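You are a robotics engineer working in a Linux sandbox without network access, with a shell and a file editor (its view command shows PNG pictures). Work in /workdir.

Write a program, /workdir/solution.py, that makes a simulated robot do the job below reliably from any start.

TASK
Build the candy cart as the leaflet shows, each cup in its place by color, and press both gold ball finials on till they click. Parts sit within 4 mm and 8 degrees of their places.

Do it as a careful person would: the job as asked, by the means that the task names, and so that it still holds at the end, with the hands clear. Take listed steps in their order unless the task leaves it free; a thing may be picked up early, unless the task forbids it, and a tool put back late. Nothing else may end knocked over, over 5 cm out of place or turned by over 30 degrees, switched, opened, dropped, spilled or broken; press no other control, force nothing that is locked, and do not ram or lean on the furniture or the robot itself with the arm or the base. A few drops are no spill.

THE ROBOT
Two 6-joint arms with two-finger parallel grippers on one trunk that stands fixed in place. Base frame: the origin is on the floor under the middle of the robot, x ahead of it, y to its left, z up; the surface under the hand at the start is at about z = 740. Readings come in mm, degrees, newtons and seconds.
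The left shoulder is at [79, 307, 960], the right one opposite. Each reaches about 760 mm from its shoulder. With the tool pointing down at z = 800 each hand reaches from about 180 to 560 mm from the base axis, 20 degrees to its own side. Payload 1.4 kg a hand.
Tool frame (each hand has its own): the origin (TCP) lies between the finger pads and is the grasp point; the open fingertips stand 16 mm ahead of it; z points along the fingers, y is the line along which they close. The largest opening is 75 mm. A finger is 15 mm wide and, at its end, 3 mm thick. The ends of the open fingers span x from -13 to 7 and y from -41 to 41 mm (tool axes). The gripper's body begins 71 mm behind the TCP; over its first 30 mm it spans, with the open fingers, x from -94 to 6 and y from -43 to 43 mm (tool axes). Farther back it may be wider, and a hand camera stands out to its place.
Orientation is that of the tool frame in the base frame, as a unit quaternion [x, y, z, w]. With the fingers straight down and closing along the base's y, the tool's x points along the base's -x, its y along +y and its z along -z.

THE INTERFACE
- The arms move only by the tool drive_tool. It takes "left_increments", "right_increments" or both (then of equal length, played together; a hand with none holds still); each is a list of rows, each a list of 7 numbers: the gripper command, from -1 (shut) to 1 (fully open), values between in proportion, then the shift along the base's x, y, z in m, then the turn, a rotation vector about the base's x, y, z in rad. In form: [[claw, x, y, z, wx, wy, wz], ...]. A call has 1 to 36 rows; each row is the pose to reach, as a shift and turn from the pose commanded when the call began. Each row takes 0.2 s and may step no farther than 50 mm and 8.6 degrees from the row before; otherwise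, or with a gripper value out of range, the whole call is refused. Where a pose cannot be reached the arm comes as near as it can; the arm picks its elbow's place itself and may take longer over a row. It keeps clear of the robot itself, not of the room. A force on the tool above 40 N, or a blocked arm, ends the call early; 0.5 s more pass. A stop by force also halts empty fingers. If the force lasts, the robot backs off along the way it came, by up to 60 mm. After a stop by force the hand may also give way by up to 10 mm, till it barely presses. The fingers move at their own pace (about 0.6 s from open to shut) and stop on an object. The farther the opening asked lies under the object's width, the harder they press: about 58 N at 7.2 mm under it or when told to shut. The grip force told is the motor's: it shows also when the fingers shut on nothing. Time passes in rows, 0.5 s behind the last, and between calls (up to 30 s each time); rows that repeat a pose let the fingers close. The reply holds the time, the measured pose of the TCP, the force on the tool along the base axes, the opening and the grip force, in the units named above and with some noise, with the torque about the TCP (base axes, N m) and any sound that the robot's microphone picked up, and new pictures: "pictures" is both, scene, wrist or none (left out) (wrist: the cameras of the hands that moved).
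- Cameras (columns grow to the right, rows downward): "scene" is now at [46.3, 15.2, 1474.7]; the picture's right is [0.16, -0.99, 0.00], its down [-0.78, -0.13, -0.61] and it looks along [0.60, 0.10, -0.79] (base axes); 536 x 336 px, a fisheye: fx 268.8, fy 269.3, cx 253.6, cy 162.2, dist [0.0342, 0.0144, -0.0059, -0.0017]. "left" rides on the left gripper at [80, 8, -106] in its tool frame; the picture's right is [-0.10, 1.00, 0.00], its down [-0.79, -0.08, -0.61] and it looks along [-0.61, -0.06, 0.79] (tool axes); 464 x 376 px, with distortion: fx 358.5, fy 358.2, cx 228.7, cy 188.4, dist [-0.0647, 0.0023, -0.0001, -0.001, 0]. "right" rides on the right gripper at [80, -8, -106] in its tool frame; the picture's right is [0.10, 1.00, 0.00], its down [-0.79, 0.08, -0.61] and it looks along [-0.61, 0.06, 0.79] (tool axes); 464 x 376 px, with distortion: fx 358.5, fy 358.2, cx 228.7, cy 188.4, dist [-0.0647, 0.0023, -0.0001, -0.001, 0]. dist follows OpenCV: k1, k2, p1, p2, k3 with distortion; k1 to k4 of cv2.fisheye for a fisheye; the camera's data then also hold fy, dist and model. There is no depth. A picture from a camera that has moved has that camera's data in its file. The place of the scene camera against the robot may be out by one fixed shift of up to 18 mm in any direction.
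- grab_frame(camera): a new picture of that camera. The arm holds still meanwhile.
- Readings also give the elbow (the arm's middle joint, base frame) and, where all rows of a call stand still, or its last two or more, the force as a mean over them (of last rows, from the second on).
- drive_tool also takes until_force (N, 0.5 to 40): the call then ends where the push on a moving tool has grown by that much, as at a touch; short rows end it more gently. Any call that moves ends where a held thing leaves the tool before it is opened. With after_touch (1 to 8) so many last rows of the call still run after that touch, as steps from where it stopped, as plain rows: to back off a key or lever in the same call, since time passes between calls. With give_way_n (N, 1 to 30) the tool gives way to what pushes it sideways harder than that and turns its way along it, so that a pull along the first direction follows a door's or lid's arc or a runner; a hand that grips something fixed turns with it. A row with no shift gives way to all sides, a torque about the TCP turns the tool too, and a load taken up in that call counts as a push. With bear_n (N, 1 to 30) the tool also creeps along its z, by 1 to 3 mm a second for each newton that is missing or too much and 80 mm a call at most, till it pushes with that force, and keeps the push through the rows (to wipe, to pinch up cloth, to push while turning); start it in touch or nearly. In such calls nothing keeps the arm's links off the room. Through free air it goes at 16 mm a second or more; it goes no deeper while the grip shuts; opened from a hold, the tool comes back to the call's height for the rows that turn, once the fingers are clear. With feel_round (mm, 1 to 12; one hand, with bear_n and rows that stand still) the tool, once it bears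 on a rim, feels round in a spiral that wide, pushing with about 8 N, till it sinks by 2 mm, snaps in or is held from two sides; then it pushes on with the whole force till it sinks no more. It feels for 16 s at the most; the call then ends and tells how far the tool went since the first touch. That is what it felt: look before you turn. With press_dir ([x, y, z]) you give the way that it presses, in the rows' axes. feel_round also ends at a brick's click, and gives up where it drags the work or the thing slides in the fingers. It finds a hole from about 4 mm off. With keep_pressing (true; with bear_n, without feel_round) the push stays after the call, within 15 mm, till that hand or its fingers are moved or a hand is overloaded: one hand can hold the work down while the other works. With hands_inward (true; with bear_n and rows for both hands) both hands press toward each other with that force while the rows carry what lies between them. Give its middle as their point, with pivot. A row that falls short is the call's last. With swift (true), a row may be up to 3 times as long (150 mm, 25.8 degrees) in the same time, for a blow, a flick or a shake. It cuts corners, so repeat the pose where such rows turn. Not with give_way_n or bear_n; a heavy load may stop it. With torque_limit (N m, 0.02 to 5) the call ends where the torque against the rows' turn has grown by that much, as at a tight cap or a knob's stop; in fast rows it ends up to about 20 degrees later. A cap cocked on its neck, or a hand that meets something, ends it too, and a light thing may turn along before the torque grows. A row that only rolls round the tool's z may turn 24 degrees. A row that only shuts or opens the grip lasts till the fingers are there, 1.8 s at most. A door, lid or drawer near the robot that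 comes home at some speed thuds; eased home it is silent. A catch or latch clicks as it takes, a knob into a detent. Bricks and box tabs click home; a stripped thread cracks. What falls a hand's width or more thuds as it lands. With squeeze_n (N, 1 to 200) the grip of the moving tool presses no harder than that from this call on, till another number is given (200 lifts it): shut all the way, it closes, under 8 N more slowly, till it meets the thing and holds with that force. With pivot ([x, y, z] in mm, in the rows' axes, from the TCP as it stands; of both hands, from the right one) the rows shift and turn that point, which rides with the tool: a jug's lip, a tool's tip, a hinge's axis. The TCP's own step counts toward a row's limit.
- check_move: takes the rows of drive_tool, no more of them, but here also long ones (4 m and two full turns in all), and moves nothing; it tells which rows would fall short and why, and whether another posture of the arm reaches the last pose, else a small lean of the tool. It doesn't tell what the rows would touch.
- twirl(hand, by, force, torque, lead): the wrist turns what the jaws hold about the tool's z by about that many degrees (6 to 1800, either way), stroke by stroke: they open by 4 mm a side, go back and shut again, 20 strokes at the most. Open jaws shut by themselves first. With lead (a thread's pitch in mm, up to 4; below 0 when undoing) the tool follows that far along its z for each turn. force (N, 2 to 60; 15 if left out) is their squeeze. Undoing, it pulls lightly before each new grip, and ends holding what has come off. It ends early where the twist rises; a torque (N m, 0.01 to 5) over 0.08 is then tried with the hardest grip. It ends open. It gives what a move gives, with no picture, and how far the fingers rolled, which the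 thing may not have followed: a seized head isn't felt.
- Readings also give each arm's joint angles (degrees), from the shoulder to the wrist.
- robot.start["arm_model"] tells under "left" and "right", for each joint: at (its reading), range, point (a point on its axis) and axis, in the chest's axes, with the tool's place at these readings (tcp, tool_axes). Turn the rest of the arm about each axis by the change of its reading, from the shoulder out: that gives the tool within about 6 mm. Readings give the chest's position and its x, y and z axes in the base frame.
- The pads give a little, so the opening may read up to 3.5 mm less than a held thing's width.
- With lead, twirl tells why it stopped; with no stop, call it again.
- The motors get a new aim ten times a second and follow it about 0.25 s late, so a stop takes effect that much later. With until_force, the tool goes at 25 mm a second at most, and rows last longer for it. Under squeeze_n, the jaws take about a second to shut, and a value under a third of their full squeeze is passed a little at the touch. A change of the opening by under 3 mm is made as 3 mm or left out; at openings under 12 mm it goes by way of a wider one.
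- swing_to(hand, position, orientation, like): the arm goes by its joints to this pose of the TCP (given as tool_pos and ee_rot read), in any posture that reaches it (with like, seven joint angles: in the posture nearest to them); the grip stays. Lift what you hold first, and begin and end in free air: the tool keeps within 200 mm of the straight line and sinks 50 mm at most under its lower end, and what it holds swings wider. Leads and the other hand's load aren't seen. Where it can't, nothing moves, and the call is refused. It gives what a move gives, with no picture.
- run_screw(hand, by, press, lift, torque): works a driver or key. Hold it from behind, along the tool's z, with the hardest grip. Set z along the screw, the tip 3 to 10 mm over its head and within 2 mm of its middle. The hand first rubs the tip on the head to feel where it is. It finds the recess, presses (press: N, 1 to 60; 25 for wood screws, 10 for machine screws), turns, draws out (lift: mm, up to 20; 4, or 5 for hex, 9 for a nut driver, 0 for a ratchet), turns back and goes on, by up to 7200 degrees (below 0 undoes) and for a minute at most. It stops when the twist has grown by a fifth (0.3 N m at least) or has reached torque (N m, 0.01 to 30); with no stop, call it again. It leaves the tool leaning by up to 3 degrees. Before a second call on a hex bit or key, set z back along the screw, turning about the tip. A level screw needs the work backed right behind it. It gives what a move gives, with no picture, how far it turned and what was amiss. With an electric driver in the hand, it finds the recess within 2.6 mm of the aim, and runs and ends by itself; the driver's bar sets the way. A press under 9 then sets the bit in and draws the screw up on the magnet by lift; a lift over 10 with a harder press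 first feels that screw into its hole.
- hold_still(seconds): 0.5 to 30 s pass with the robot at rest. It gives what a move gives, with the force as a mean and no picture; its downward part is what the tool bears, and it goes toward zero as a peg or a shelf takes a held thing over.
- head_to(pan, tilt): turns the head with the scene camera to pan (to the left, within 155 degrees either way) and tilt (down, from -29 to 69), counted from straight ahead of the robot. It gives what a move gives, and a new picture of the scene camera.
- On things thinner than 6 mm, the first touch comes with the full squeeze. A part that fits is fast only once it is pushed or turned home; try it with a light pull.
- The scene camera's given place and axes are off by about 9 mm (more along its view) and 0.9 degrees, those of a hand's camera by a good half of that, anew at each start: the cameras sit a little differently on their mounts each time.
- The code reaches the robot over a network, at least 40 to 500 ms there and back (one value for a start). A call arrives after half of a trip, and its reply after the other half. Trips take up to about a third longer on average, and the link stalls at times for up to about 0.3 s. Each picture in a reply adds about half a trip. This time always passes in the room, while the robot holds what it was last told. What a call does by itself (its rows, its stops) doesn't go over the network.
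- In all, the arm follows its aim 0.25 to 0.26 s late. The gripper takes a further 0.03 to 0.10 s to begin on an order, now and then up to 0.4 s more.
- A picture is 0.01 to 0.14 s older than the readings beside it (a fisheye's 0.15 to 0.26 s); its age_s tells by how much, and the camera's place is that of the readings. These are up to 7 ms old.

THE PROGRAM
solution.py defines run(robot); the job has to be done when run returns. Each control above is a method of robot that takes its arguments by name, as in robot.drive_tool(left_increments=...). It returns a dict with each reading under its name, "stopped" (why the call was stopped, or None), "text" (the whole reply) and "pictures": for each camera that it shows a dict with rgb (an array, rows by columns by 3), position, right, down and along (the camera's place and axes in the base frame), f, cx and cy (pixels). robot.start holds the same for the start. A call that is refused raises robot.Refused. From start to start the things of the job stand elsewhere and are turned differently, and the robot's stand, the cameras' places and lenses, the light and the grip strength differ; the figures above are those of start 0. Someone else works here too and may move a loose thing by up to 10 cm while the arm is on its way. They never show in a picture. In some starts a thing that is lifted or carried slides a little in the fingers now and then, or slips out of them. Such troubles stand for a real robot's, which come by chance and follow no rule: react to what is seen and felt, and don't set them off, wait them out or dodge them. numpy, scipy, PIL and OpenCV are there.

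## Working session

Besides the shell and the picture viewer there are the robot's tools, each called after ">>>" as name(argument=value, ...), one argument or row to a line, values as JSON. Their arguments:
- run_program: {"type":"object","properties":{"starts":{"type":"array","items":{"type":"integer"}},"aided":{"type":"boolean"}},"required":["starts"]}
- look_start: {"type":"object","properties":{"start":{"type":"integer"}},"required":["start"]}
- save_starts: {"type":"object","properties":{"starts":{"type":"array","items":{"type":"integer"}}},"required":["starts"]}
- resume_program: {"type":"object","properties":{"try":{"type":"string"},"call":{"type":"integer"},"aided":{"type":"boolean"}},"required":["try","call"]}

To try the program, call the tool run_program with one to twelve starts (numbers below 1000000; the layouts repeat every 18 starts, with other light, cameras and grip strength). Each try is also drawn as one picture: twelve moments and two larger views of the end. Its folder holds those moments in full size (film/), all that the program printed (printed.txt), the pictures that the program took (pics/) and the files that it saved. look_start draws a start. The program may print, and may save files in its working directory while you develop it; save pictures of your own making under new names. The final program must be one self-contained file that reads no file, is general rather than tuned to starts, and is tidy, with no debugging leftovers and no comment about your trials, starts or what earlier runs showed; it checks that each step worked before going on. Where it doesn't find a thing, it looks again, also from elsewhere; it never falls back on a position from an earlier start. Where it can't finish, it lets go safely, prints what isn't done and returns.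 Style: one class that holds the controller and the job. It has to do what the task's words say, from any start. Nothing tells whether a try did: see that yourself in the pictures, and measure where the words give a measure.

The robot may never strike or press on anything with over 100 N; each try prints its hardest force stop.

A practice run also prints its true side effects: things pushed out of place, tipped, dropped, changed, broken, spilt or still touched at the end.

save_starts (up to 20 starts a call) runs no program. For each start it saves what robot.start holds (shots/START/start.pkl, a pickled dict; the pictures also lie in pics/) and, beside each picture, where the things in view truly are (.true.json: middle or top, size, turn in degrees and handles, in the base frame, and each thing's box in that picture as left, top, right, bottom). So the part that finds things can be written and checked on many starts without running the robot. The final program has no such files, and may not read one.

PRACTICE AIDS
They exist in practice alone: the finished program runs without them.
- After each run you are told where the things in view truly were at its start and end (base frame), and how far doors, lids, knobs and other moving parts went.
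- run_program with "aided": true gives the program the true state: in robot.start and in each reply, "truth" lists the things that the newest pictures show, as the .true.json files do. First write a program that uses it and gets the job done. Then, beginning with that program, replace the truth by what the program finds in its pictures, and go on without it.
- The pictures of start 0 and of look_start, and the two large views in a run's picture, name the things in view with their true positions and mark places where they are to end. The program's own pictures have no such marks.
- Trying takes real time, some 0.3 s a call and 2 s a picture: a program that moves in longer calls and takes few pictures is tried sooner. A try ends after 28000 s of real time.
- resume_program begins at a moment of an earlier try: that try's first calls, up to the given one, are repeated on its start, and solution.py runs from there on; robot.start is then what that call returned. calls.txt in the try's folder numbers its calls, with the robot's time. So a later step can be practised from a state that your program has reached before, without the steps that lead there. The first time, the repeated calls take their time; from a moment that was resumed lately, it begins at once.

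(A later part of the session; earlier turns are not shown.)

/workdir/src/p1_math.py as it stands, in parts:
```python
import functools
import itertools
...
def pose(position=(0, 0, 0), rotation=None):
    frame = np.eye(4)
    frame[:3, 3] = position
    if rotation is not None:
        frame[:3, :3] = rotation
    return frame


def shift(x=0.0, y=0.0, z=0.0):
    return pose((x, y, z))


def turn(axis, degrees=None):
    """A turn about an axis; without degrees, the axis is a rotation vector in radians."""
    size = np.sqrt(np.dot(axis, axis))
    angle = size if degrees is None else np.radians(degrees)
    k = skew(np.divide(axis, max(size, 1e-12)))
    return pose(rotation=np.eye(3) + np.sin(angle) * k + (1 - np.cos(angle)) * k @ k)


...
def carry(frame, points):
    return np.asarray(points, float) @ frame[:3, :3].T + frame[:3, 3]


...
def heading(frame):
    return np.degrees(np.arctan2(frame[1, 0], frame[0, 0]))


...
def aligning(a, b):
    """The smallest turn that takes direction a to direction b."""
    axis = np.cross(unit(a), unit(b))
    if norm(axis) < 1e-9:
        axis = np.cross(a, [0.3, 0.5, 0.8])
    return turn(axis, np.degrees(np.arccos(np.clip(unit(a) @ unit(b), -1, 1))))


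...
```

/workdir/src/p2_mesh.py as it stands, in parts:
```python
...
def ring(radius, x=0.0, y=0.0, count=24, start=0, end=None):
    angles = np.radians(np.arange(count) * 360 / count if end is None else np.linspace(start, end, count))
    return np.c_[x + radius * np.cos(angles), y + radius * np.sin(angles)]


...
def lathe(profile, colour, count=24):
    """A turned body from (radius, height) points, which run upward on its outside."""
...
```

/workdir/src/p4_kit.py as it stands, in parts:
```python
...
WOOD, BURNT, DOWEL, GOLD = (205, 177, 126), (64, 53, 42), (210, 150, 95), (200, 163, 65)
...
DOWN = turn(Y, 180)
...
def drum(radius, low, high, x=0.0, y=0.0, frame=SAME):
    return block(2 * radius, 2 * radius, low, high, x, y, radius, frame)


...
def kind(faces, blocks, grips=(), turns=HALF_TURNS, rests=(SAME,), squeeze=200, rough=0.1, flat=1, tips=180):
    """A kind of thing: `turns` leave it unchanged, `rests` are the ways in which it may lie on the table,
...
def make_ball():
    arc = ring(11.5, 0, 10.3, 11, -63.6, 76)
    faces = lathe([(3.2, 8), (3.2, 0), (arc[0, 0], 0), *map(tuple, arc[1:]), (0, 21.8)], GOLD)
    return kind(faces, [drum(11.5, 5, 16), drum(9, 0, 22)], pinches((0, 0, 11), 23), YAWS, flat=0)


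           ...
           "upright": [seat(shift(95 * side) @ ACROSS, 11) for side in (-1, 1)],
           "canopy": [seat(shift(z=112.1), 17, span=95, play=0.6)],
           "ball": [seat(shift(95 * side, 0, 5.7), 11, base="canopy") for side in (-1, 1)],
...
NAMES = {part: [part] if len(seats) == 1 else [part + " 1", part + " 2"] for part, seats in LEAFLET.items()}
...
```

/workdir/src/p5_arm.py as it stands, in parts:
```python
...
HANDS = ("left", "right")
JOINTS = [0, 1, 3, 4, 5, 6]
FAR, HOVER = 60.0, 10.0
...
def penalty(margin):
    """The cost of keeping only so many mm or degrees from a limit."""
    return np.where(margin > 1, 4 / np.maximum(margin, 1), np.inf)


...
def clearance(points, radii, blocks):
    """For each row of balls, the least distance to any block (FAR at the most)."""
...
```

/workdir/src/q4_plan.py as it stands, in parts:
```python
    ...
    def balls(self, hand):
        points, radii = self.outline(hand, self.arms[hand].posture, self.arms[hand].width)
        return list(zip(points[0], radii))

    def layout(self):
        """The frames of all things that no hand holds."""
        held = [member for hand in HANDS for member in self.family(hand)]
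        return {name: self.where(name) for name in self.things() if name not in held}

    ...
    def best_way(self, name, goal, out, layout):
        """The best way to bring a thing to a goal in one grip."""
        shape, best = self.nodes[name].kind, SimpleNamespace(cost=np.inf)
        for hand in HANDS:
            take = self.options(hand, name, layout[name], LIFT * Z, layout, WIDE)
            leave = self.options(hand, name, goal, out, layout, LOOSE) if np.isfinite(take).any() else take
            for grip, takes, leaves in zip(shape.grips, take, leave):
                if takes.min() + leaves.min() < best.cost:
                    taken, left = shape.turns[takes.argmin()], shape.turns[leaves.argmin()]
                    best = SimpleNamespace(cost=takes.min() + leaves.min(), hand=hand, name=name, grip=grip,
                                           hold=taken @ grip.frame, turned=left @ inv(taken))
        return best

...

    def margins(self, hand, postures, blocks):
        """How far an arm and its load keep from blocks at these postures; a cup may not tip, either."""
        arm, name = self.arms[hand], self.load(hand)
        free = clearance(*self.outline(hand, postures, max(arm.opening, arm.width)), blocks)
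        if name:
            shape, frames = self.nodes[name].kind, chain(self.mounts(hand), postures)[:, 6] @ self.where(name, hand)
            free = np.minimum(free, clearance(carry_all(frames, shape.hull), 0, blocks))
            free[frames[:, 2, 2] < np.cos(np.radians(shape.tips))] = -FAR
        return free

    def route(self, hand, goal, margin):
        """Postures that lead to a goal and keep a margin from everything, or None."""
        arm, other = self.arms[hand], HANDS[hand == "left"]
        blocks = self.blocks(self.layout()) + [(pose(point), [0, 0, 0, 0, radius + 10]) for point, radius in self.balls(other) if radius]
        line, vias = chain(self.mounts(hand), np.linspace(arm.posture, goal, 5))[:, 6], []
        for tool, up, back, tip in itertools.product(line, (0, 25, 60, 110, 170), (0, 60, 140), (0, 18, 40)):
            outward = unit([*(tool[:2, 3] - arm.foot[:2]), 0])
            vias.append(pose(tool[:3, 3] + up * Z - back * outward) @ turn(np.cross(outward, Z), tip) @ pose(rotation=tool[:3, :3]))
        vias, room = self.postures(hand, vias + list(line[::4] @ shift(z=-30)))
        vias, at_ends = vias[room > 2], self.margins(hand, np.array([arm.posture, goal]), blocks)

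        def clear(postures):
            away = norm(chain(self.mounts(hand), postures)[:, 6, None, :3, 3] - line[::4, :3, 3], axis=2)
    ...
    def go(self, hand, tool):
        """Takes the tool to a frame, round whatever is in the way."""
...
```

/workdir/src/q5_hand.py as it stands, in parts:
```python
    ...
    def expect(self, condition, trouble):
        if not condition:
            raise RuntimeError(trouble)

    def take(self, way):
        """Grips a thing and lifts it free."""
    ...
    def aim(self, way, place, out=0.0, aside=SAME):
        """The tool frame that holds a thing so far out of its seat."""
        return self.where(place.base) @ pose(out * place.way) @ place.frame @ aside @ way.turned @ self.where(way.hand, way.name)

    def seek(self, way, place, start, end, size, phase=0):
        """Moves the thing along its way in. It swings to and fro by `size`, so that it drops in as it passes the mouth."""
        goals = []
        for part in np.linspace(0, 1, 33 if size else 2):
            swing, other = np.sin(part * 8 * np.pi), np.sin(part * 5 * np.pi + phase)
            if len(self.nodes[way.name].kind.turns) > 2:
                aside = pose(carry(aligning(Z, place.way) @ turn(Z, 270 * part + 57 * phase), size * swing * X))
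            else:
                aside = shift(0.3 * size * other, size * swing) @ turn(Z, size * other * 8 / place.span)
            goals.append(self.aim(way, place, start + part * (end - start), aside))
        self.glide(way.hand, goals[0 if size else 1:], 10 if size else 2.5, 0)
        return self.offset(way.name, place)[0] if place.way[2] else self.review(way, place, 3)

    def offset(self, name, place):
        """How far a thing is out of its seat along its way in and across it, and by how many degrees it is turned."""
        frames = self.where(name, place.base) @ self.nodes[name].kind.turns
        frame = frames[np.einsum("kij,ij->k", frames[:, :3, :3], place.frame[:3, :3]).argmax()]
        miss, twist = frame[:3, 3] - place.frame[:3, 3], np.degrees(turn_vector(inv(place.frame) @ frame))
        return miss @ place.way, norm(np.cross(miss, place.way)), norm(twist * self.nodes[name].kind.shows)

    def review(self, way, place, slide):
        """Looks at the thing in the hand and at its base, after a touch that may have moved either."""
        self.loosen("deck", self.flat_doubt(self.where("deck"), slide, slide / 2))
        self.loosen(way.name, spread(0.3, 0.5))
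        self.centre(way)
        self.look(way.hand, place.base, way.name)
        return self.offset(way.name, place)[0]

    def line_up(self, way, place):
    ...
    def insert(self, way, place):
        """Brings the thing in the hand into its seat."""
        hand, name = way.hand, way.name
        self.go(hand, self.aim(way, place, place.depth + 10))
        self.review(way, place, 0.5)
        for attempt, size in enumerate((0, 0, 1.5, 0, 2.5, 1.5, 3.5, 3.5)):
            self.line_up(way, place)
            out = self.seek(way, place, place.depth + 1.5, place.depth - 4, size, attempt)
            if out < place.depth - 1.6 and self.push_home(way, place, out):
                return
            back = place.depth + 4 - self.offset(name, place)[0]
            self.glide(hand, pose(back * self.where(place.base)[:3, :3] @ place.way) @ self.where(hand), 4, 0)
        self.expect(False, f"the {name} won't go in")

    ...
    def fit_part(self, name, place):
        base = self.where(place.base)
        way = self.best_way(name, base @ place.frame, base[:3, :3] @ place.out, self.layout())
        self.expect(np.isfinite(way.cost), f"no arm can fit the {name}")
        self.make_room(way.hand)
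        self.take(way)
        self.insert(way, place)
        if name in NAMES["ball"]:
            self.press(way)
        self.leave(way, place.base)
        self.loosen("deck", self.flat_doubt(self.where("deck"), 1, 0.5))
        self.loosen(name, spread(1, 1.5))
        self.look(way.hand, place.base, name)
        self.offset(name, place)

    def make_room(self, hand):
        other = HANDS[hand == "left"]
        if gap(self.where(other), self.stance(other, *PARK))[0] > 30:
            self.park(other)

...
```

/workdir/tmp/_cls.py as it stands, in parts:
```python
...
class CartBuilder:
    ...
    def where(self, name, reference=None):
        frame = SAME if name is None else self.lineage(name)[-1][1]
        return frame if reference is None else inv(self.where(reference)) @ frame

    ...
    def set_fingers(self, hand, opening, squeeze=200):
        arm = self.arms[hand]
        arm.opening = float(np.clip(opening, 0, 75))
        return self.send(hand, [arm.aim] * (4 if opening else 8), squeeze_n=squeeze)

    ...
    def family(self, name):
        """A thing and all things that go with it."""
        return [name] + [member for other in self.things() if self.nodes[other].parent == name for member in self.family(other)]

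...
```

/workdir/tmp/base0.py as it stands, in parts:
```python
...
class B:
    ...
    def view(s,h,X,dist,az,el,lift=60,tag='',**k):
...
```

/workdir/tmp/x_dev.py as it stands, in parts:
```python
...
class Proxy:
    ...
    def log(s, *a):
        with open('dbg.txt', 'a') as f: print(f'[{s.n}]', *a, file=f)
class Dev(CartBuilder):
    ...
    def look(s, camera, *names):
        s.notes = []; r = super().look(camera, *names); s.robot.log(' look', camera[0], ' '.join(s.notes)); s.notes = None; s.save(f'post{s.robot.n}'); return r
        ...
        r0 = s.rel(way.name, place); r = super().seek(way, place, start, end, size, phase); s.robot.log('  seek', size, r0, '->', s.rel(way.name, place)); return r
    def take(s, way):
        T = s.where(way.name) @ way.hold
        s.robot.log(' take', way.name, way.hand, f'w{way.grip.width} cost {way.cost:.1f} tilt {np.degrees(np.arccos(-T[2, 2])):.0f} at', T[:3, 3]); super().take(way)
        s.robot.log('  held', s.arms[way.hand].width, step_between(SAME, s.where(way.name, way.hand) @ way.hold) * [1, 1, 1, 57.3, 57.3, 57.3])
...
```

View /tmp/see.png

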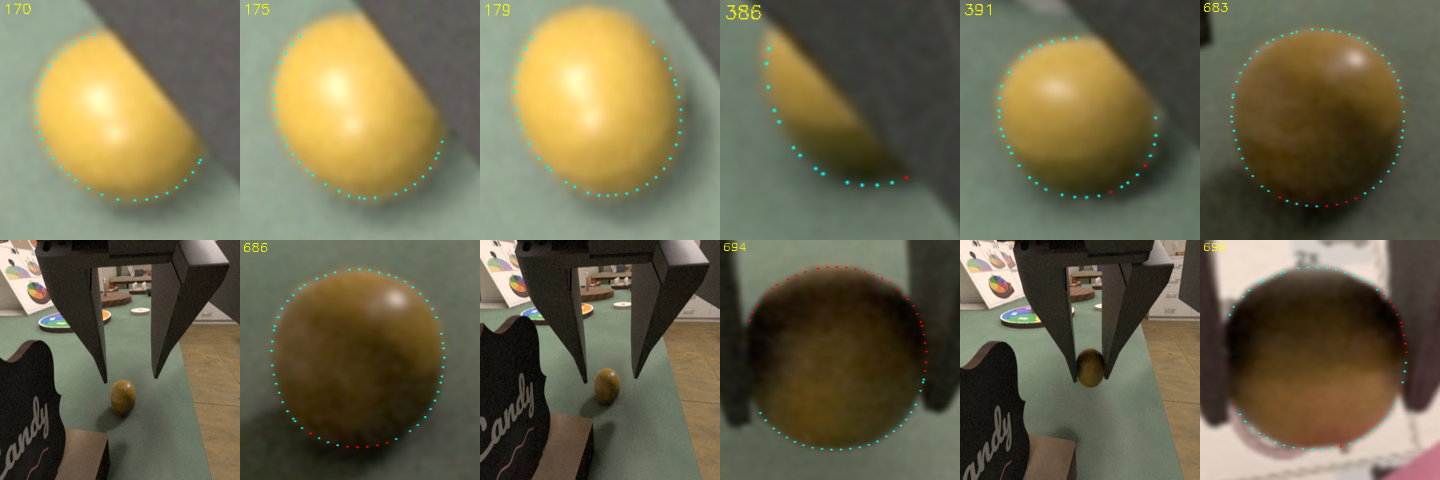

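```bash
cd /workdir; cat > tmp/ed.py <<'EOF'
def sub(f,a,b):
    f='/workdir/'+f; s=open(f).read(); assert s.count(a)==1,(f,a,s.count(a)); open(f,'w').write(s.replace(a,b))
def between(f,a,b,new):
    f='/workdir/'+f; s=open(f).read(); i=s.index(a); j=s.index(b,i) if b else len(s); open(f,'w').write(s[:i]+new+s[j:])
EOF
cd tmp; python3 - <<'EOF'
from ed import *
between('src/p4_kit.py','    arc = ring(11.5','    return kind(faces, [drum(11.5','''    faces = lathe([(3.2, 8), (3.2, 0), (7.25, 0), (9.2, 2), (10.5, 4.5), (11.2, 7.5), (11.45, 11), (11.05, 14.5), (9.85, 17.5),
                   (7.7, 20), (4.3, 22), (0, 22)], GOLD)
''')
sub('src/p4_kit.py','112.1), 17, span=95','112.1), 16.4, span=95')
sub('src/q4_plan.py','''        arm, other = self.arms[hand], HANDS[hand == "left"]
        blocks = self.blocks(self.layout()) + [(pose(point), [0, 0, 0, 0, radius + 10]) for point, radius in self.balls(other) if radius]
''','''        arm, blocks = self.arms[hand], self.obstacles(hand)
''')
sub('src/q4_plan.py','''    def margins(self''','''    def obstacles(self, hand, puff=10):
        """All that an arm has to keep away from, with the other arm taken to be thicker by `puff`."""
        things = {name: self.where(name) for name in self.things() if name not in self.family(hand)}
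        return self.blocks(things) + [(pose(point), [0, 0, 0, 0, radius + puff]) for point, radius in self.balls(OTHER[hand]) if radius]

    def viewpoints(self, hand, point, distances, elevations):
        """Tool frames from which the hand's camera has a free sight of a point, as (cost, azimuth, frame)."""
        sights = np.array(list(itertools.product(range(0, 360, 15), elevations, distances)))
        cameras = np.array([pose(point) @ turn(Z, azimuth) @ turn(Y, down) @ shift(-distance) for azimuth, down, distance in sights])
        tools = cameras @ turn(Y, -66) @ DOWN @ pose(-self.arms[hand].camera[:3, 3])
        postures, room = self.postures(hand, tools)
        costs, arm = penalty(room - 2), self.obstacles(hand, 0)[-sum(radius > 0 for _, radius in self.balls(OTHER[hand])):]
        good = np.isfinite(costs)
        lines = point + np.linspace(0.25, 1, 12)[:, None] * (cameras[good, None, :3, 3] - point)
        costs[good] += 4 * penalty(self.margins(hand, postures[good], self.obstacles(hand, 25)) - 15) + 8 * penalty(clearance(lines, 0, arm))
        return [(costs[k], sights[k, 0], tools[k]) for k in np.argsort(costs) if np.isfinite(costs[k])]

    def margins(self''')
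sub('src/p5_arm.py','JOINTS = ','OTHER = {"left": "right", "right": "left"}\nJOINTS = ')
sub('src/q5_hand.py','other = HANDS[hand == "left"]','other = OTHER[hand]')
sub('src/q4_plan.py','hand=hand, name=name, grip=grip,','hand=hand, name=name, grip=grip, cameras=[hand],')
sub('src/q5_hand.py','''        self.look(way.hand, place.base, way.name)
        return self.offset(way.name, place)[0]
''','''        for camera in way.cameras:
            self.look(camera, place.base, way.name)
        if way.name == "canopy":
            a, b = sorted((carry(self.where(name, "deck"), (0, 0, 124)) for name in NAMES["upright"]), key=lambda dowel: dowel[0])
            place.frame = shift(*(a + b)[:2] / 2, place.frame[2, 3]) @ aligning(X, (b - a) * [1, 1, 0])
        return self.offset(way.name, place)[0]

    def watch(self, way):
        """Brings the free hand to where it sees the cart from the side, since the canopy hides it from the hand that holds it."""
        hand, deck = OTHER[way.hand], self.where("deck")
        self.set_fingers(hand, 75)
        views = self.viewpoints(hand, carry(deck, (0, 0, 80)), (250, 290, 330), (10, 20, 30))
        views.sort(key=lambda view: view[0] + 2 * np.cos(np.radians(view[1] - heading(deck))) ** 2 + 2 * view[2][2, 2] ** 2)
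        self.expect(views, "no camera can see under the canopy")
        self.go(hand, views[0][2])
        way.cameras.append(hand)
''')
sub('src/q5_hand.py','''        return self.offset(way.name, place)[0] if place.way[2] else self.review(way, place, 3)''','''        return self.offset(way.name, place)[0] if place.way[2] and len(way.cameras) == 1 else self.review(way, place, 3)''')
sub('src/q5_hand.py','''        hand, name = way.hand, way.name
        self.go(hand, self.aim(way, place, place.depth + 10))
''','''        hand, name, place = way.hand, way.name, copy.copy(place)
        self.go(hand, self.aim(way, place, place.depth + 10))
        if name == "canopy":
            self.watch(way)
''')
sub('src/q5_hand.py','''            if out < place.depth - 1.6 and''','''            slant = place.span * abs(self.where(name, place.base)[:3, 0] @ place.way)
            if out + slant < place.depth - 1.2 and''')
sub('src/q5_hand.py','''        self.look(way.hand, place.base, name)
        self.offset(name, place)
''','''        for camera in way.cameras:
            self.look(camera, place.base, name)
''')
sub('src/p1_math.py','import functools','import copy\nimport functools')
sub('tmp/x_dev.py',"    def take(s, way):","    def watch(s, way): super().watch(way); T = s.where(OTHER[way.hand]); s.robot.log('  watch', T[:3, 3], T[:3, 2])\n    def take(s, way):")
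EOF
python3 build.py x_dev.py
```

```text
1652 lines
```

>>> resume_program(
  try="023_start1",
  call=647,
)

```text
start 1: the program ran to its end; ended at 1007 s after 14 calls; force stops 0; side effects: none; picture: runs/026_start1/film.png
truly, at the start (base frame, mm): plywood cart deck middle [393.0, 106.0, 784.0], turned -91.0 degrees; pink cart wheel middle [295.0, 407.0, 791.0], turned -90.0 degrees; white scalloped rail middle [355.0, 355.0, 765.0], turned -90.0 degrees; white cart upright middle [480.0, 400.0, 817.0], turned -90.0 degrees; pink cart wheel middle [295.0, 303.0, 791.0], turned -90.0 degrees; gold axle pin middle [277.0, -374.0, 754.0], turned -107.0 degrees; white scalloped rail middle [415.0, 355.0, 765.0], turned -90.0 degrees; white cart upright middle [480.0, 310.0, 817.0], turned -90.0 degrees; teal candy cup middle [454.0, -96.0, 757.0], turned 171.0 degrees; orange candy cup middle [345.0, -407.0, 757.0], turned -4.0 degrees; purple candy cup middle [385.0, -152.0, 757.0], turned 66.0 degrees; striped canopy middle [489.0, -258.0, 759.0], turned -90.0 degrees; candy chalkboard middle [285.0, -187.0, 784.0], turned -90.0 degrees; cart handle middle [275.0, 120.0, 761.0], turned 0.0 degrees; gold ball finial middle [264.0, -280.0, 751.0], turned 135.0 degrees; gold ball finial middle [390.0, -308.0, 751.0], turned 133.0 degrees
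truly, at the end (base frame, mm): plywood cart deck middle [408.0, 41.0, 784.0], turned 27.0 degrees; pink cart wheel middle [429.0, 116.0, 786.0], turned -153.0 degrees; white scalloped rail middle [447.0, 17.0, 812.0], turned -153.0 degrees; white cart upright middle [513.0, 95.0, 864.0], turned 118.0 degrees; pink cart wheel middle [481.0, 15.0, 786.0], turned -153.0 degrees; gold axle pin middle [489.0, 1.0, 794.0], turned 143.0 degrees; white scalloped rail middle [411.0, 86.0, 812.0], turned -153.0 degrees; white cart upright middle [289.0, 111.0, 747.0], turned -104.0 degrees; teal candy cup middle [381.0, 27.0, 817.0], turned 157.0 degrees; orange candy cup middle [428.0, 51.0, 817.0], turned 27.0 degrees; purple candy cup middle [477.0, 75.0, 817.0], turned 134.0 degrees; striped canopy middle [482.0, -319.0, 759.0], turned -87.0 degrees; candy chalkboard middle [285.0, -187.0, 784.0], turned -90.0 degrees; cart handle middle [304.0, -14.0, 818.0], turned 27.0 degrees; gold ball finial middle [264.0, -280.0, 751.0], turned 135.0 degrees; gold ball finial middle [390.0, -308.0, 751.0], turned 133.0 degrees
```

```bash
cd /workdir; cat $(ls -d runs/* | tail -1)/dbg.txt
```

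```text
[649] True [ 473.7 -328.6  757.3]
[649] == fit canopy [  0.    0.  112.1] t=989
[649]  take canopy right w22 cost 0.8 tilt 30 at [ 473.7 -324.6  780.7]
[652]  look r canopy:0.81/781/5/2.3 ball 2:0.70/51/7/2.3
[654]  look r canopy:0.82/832/24/2.1 ball 2:0.69/49/4/0.7
[660]  look r canopy:0.80/892/4/0.4 ball 2:0.84/20/1/1.4
[660]   held 21.4 [-0.5 -0.  -0.7  0.5  0.4 -0.2]
[661]   !! stopped in row 5 (right hand): the held thing left the tool; the commanded pose is now the measured one {}
[661]                                         ~~~~~~~~~~~~~~~~^^^^^^^^^^^^^
  File "solution.py", line 1560, in fit_part
    self.insert(way, place)
    ~~~~~~~~~~~^^^^^^^^^^^^
  File "solution.py", line 1517, in insert
    self.go(hand, self.aim(way, place, place.depth + 10))
    ~~~~~~~^^^^^^^^^^^^^^^^^^^^^^^^^^^^^^^^^^^^^^^^^^^^^^
  File "solution.py", line 1410, in go
    self.expect(not self.follow(hand, np.repeat(path, 2, axis=0))["halted"], f"the {hand} arm was held up")
    ~~~~~~~~~~~^^^^^^^^^^^^^^^^^^^^^^^^^^^^^^^^^^^^^^^^^^^^^^^^^^^^^^^^^^^^^^^^^^^^^^^^^^^^^^^^^^^^^^^^^^^^
  File "solution.py", line 1418, in expect
    raise RuntimeError(trouble)
RuntimeError: the right arm was held up

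[661] real 18
```

```bash
cd /workdir; ls; ls src tmp; wc -l src/*; cat tmp/build.py; cat tmp/x_dev.py; cat tmp/cfg.json
```

```text
pics
runs
shots
solution.py
src
start0
tmp
src:
p1_math.py
p2_mesh.py
p3_vision.py
p4_kit.py
p5_arm.py
q1_belief.py
q2_move.py
q3_look.py
q4_plan.py
q5_hand.py

tmp:
P_canopy.pkl
P_cradle.pkl
P_deck.pkl
P_finger.pkl
P_handle.pkl
P_pin.pkl
P_rail.pkl
P_upright.pkl
P_wheel.pkl
_cls.py
a.png
a_play.py
a_rep.py
a_rep2.py
ana.py
ana2.py
ana2_0.pkl
ana2_15.pkl
ana3.py
b.png
base0.py
build.py
cal010.pkl
cal1.py
cal2.py
cal3.py
cal4.py
cal4_0.pkl
cal4_1.pkl
cal5.py
cal6.py
cfg.json
cl0.pkl
cl9.pkl
deckposes.pkl
deckposes2.pkl
det.py
dev.py
dry.py
ed.py
fine1.py
kin.py
layouts.py
lib.py
m_ball.py
m_deck.py
m_deck2.py
m_finger.py
m_finger2.py
m_more.py
m_more2.py
m_parts.py
mock.py
mont.py
o1.txt
o2.txt
see.py
show.py
stiff.py
surv.py
t.py
w0.pkl
w1.pkl
w10.pkl
w11.pkl
w12.pkl
w13.pkl
w14.pkl
w15.pkl
w16.pkl
w17.pkl
w2.pkl
w3.pkl
w4.pkl
w5.pkl
w6.pkl
w7.pkl
w8.pkl
w9.pkl
x_both.py
x_dev.py
x_rep.py
x_survey.py
x_try.py
zoom.py
  108 src/p1_math.py
   80 src/p2_mesh.py
  274 src/p3_vision.py
  236 src/p4_kit.py
  134 src/p5_arm.py
  126 src/q1_belief.py
   84 src/q2_move.py
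  182 src/q3_look.py
  189 src/q4_plan.py
  173 src/q5_hand.py
 1586 total
import glob,sys
src=''.join(open(f).read() for f in sorted(glob.glob('/workdir/src/[pq]*_*.py')))
if len(sys.argv)>1: src+='\n\n'+open(sys.argv[1]).read()
compile(src,'solution.py','exec')
open('/workdir/solution.py','w').write(src); print(len(src.splitlines()),'lines')
import pickle, json, os, time, traceback
np.set_printoptions(precision=1, suppress=True, linewidth=200)
CFG = json.load(open('/workdir/tmp/cfg.json'))
class Proxy:
    def __init__(s, robot, n=0): s.r = robot; s.n = n; s.start = robot.start; s.Refused = robot.Refused; s.last = robot.start; s.t = 0
    def __getattr__(s, k):
        f = getattr(s.r, k)
        def g(**kw):
            r = f(**kw); s.n += 1; s.last = r; s.t = r.get('t', s.t)
            if r.get('stopped') or any('sound' in x or 'heard' in x or 'reach' in x for x in r): s.log('  !!', r.get('stopped'), {x: r[x] for x in r if 'sound' in x or 'heard' in x or 'reach' in x})
            return r
        return g
    def log(s, *a):
        with open('dbg.txt', 'a') as f: print(f'[{s.n}]', *a, file=f)
class Dev(CartBuilder):
    def save(s, tag):
        d = {k: v for k, v in s.__dict__.items() if k not in ('robot', 'nodes')}
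        d['nodes'] = {n: SimpleNamespace(**{**x.__dict__, 'kind': bool(x.kind)}) for n, x in s.nodes.items()}
        pickle.dump(d, open(f'{tag}.pkl', 'wb'))
    def mark(s, what): s.robot.log('==', what, f't={s.robot.t:.0f}'); s.save(f'ck{s.robot.n}')
    def restore(s, path):
        s.__dict__.update(pickle.load(open(path, 'rb')))
        for a in s.arms.values():
            if not hasattr(a, 'sag'): a.lag, a.sag = LAG, np.zeros(6)
        for n, x in s.nodes.items(): x.kind = KINDS[n.split()[0]] if x.kind else None
    def snap(s, camera):
        v = super().snap(camera); n = s.robot.n
        pickle.dump(s.robot.last, open(f'pic{n}.pkl', 'wb')); s.save(f'pre{n}'); return v
    def look(s, camera, *names):
        s.notes = []; r = super().look(camera, *names); s.robot.log(' look', camera[0], ' '.join(s.notes)); s.notes = None; s.save(f'post{s.robot.n}'); return r
    def match(s, view, name, slack=0.0):
        r = super().match(view, name, slack)
        if getattr(s, 'notes', None) is not None and (len(s.notes) < 2 or r.count >= 20 and merit(r) < r.needed):
            s.notes.append(f'{name}:{r.score:.2f}/{r.count}/{r.strain:.0f}/{norm(step_between(s.where(name, view.camera), r.frame)[:3]):.1f}')
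        return r
    def rel(s, name, place): return np.r_[s.where(name, place.base)[:3, 3] - place.frame[:3, 3], s.offset(name, place)[2]]
    def seek(s, way, place, start, end, size, phase=0):
        r0 = s.rel(way.name, place); r = super().seek(way, place, start, end, size, phase); s.robot.log('  seek', size, r0, '->', s.rel(way.name, place)); return r
    def watch(s, way): super().watch(way); T = s.where(OTHER[way.hand]); s.robot.log('  watch', T[:3, 3], T[:3, 2])
    def take(s, way):
        T = s.where(way.name) @ way.hold
        s.robot.log(' take', way.name, way.hand, f'w{way.grip.width} cost {way.cost:.1f} tilt {np.degrees(np.arccos(-T[2, 2])):.0f} at', T[:3, 3]); super().take(way)
        s.robot.log('  held', s.arms[way.hand].width, step_between(SAME, s.where(way.name, way.hand) @ way.hold) * [1, 1, 1, 57.3, 57.3, 57.3])
    def fit_part(s, name, place): s.mark(f'fit {name} {place.frame[:3, 3]}'); super().fit_part(name, place); s.robot.log('  done', name, s.rel(name, place))
    def set_down(s, name, frame): s.mark(f'set_down {name} {frame[:3, 3]} {heading(frame):.0f}'); return super().set_down(name, frame)
def make(robot):
    if robot.start.get('t', 9) < 1 and len(robot.start['pictures']) == 3: return Dev(Proxy(robot)), False
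    b = Dev.__new__(Dev); b.robot = Proxy(robot, CFG['call']); b.restore(f"/workdir/runs/{CFG['try']}/ck{CFG['call']}.pkl"); return b, True
def run(robot):
    b, resumed = make(robot); t = time.time()
    try:
        if not resumed:
            b.survey(); b.mark('surveyed'); site = b.choose_site()
            if site is not None: b.set_down('deck', site)
        if CFG.get('exec'): exec(CFG['exec'], globals(), {'b': b})
        for part, seats in LEAFLET.items():
            if part not in CFG['parts']: continue
            names = [n for n in NAMES[part] if b.nodes[n].parent not in ('deck', 'canopy')]
            free = [p for p in seats if not any(norm(b.where(n, p.base)[:3, 3] - p.frame[:3, 3]) < 20 for n in NAMES[part] if n not in names)]
            for name, place in b.pairing(names, free, b.layout())[1]: b.fit_part(name, place)
        b.mark('end')
    except Exception:
        b.robot.log(traceback.format_exc()[-700:])
    b.robot.log('real', round(time.time() - t))
{"try":"023_start1","call":647,"parts":["canopy","ball","board"],"exec":"b.park('left'); b.robot.log(b.find('canopy',[b.snap('scene')]), b.where('canopy')[:3,3])"}
```

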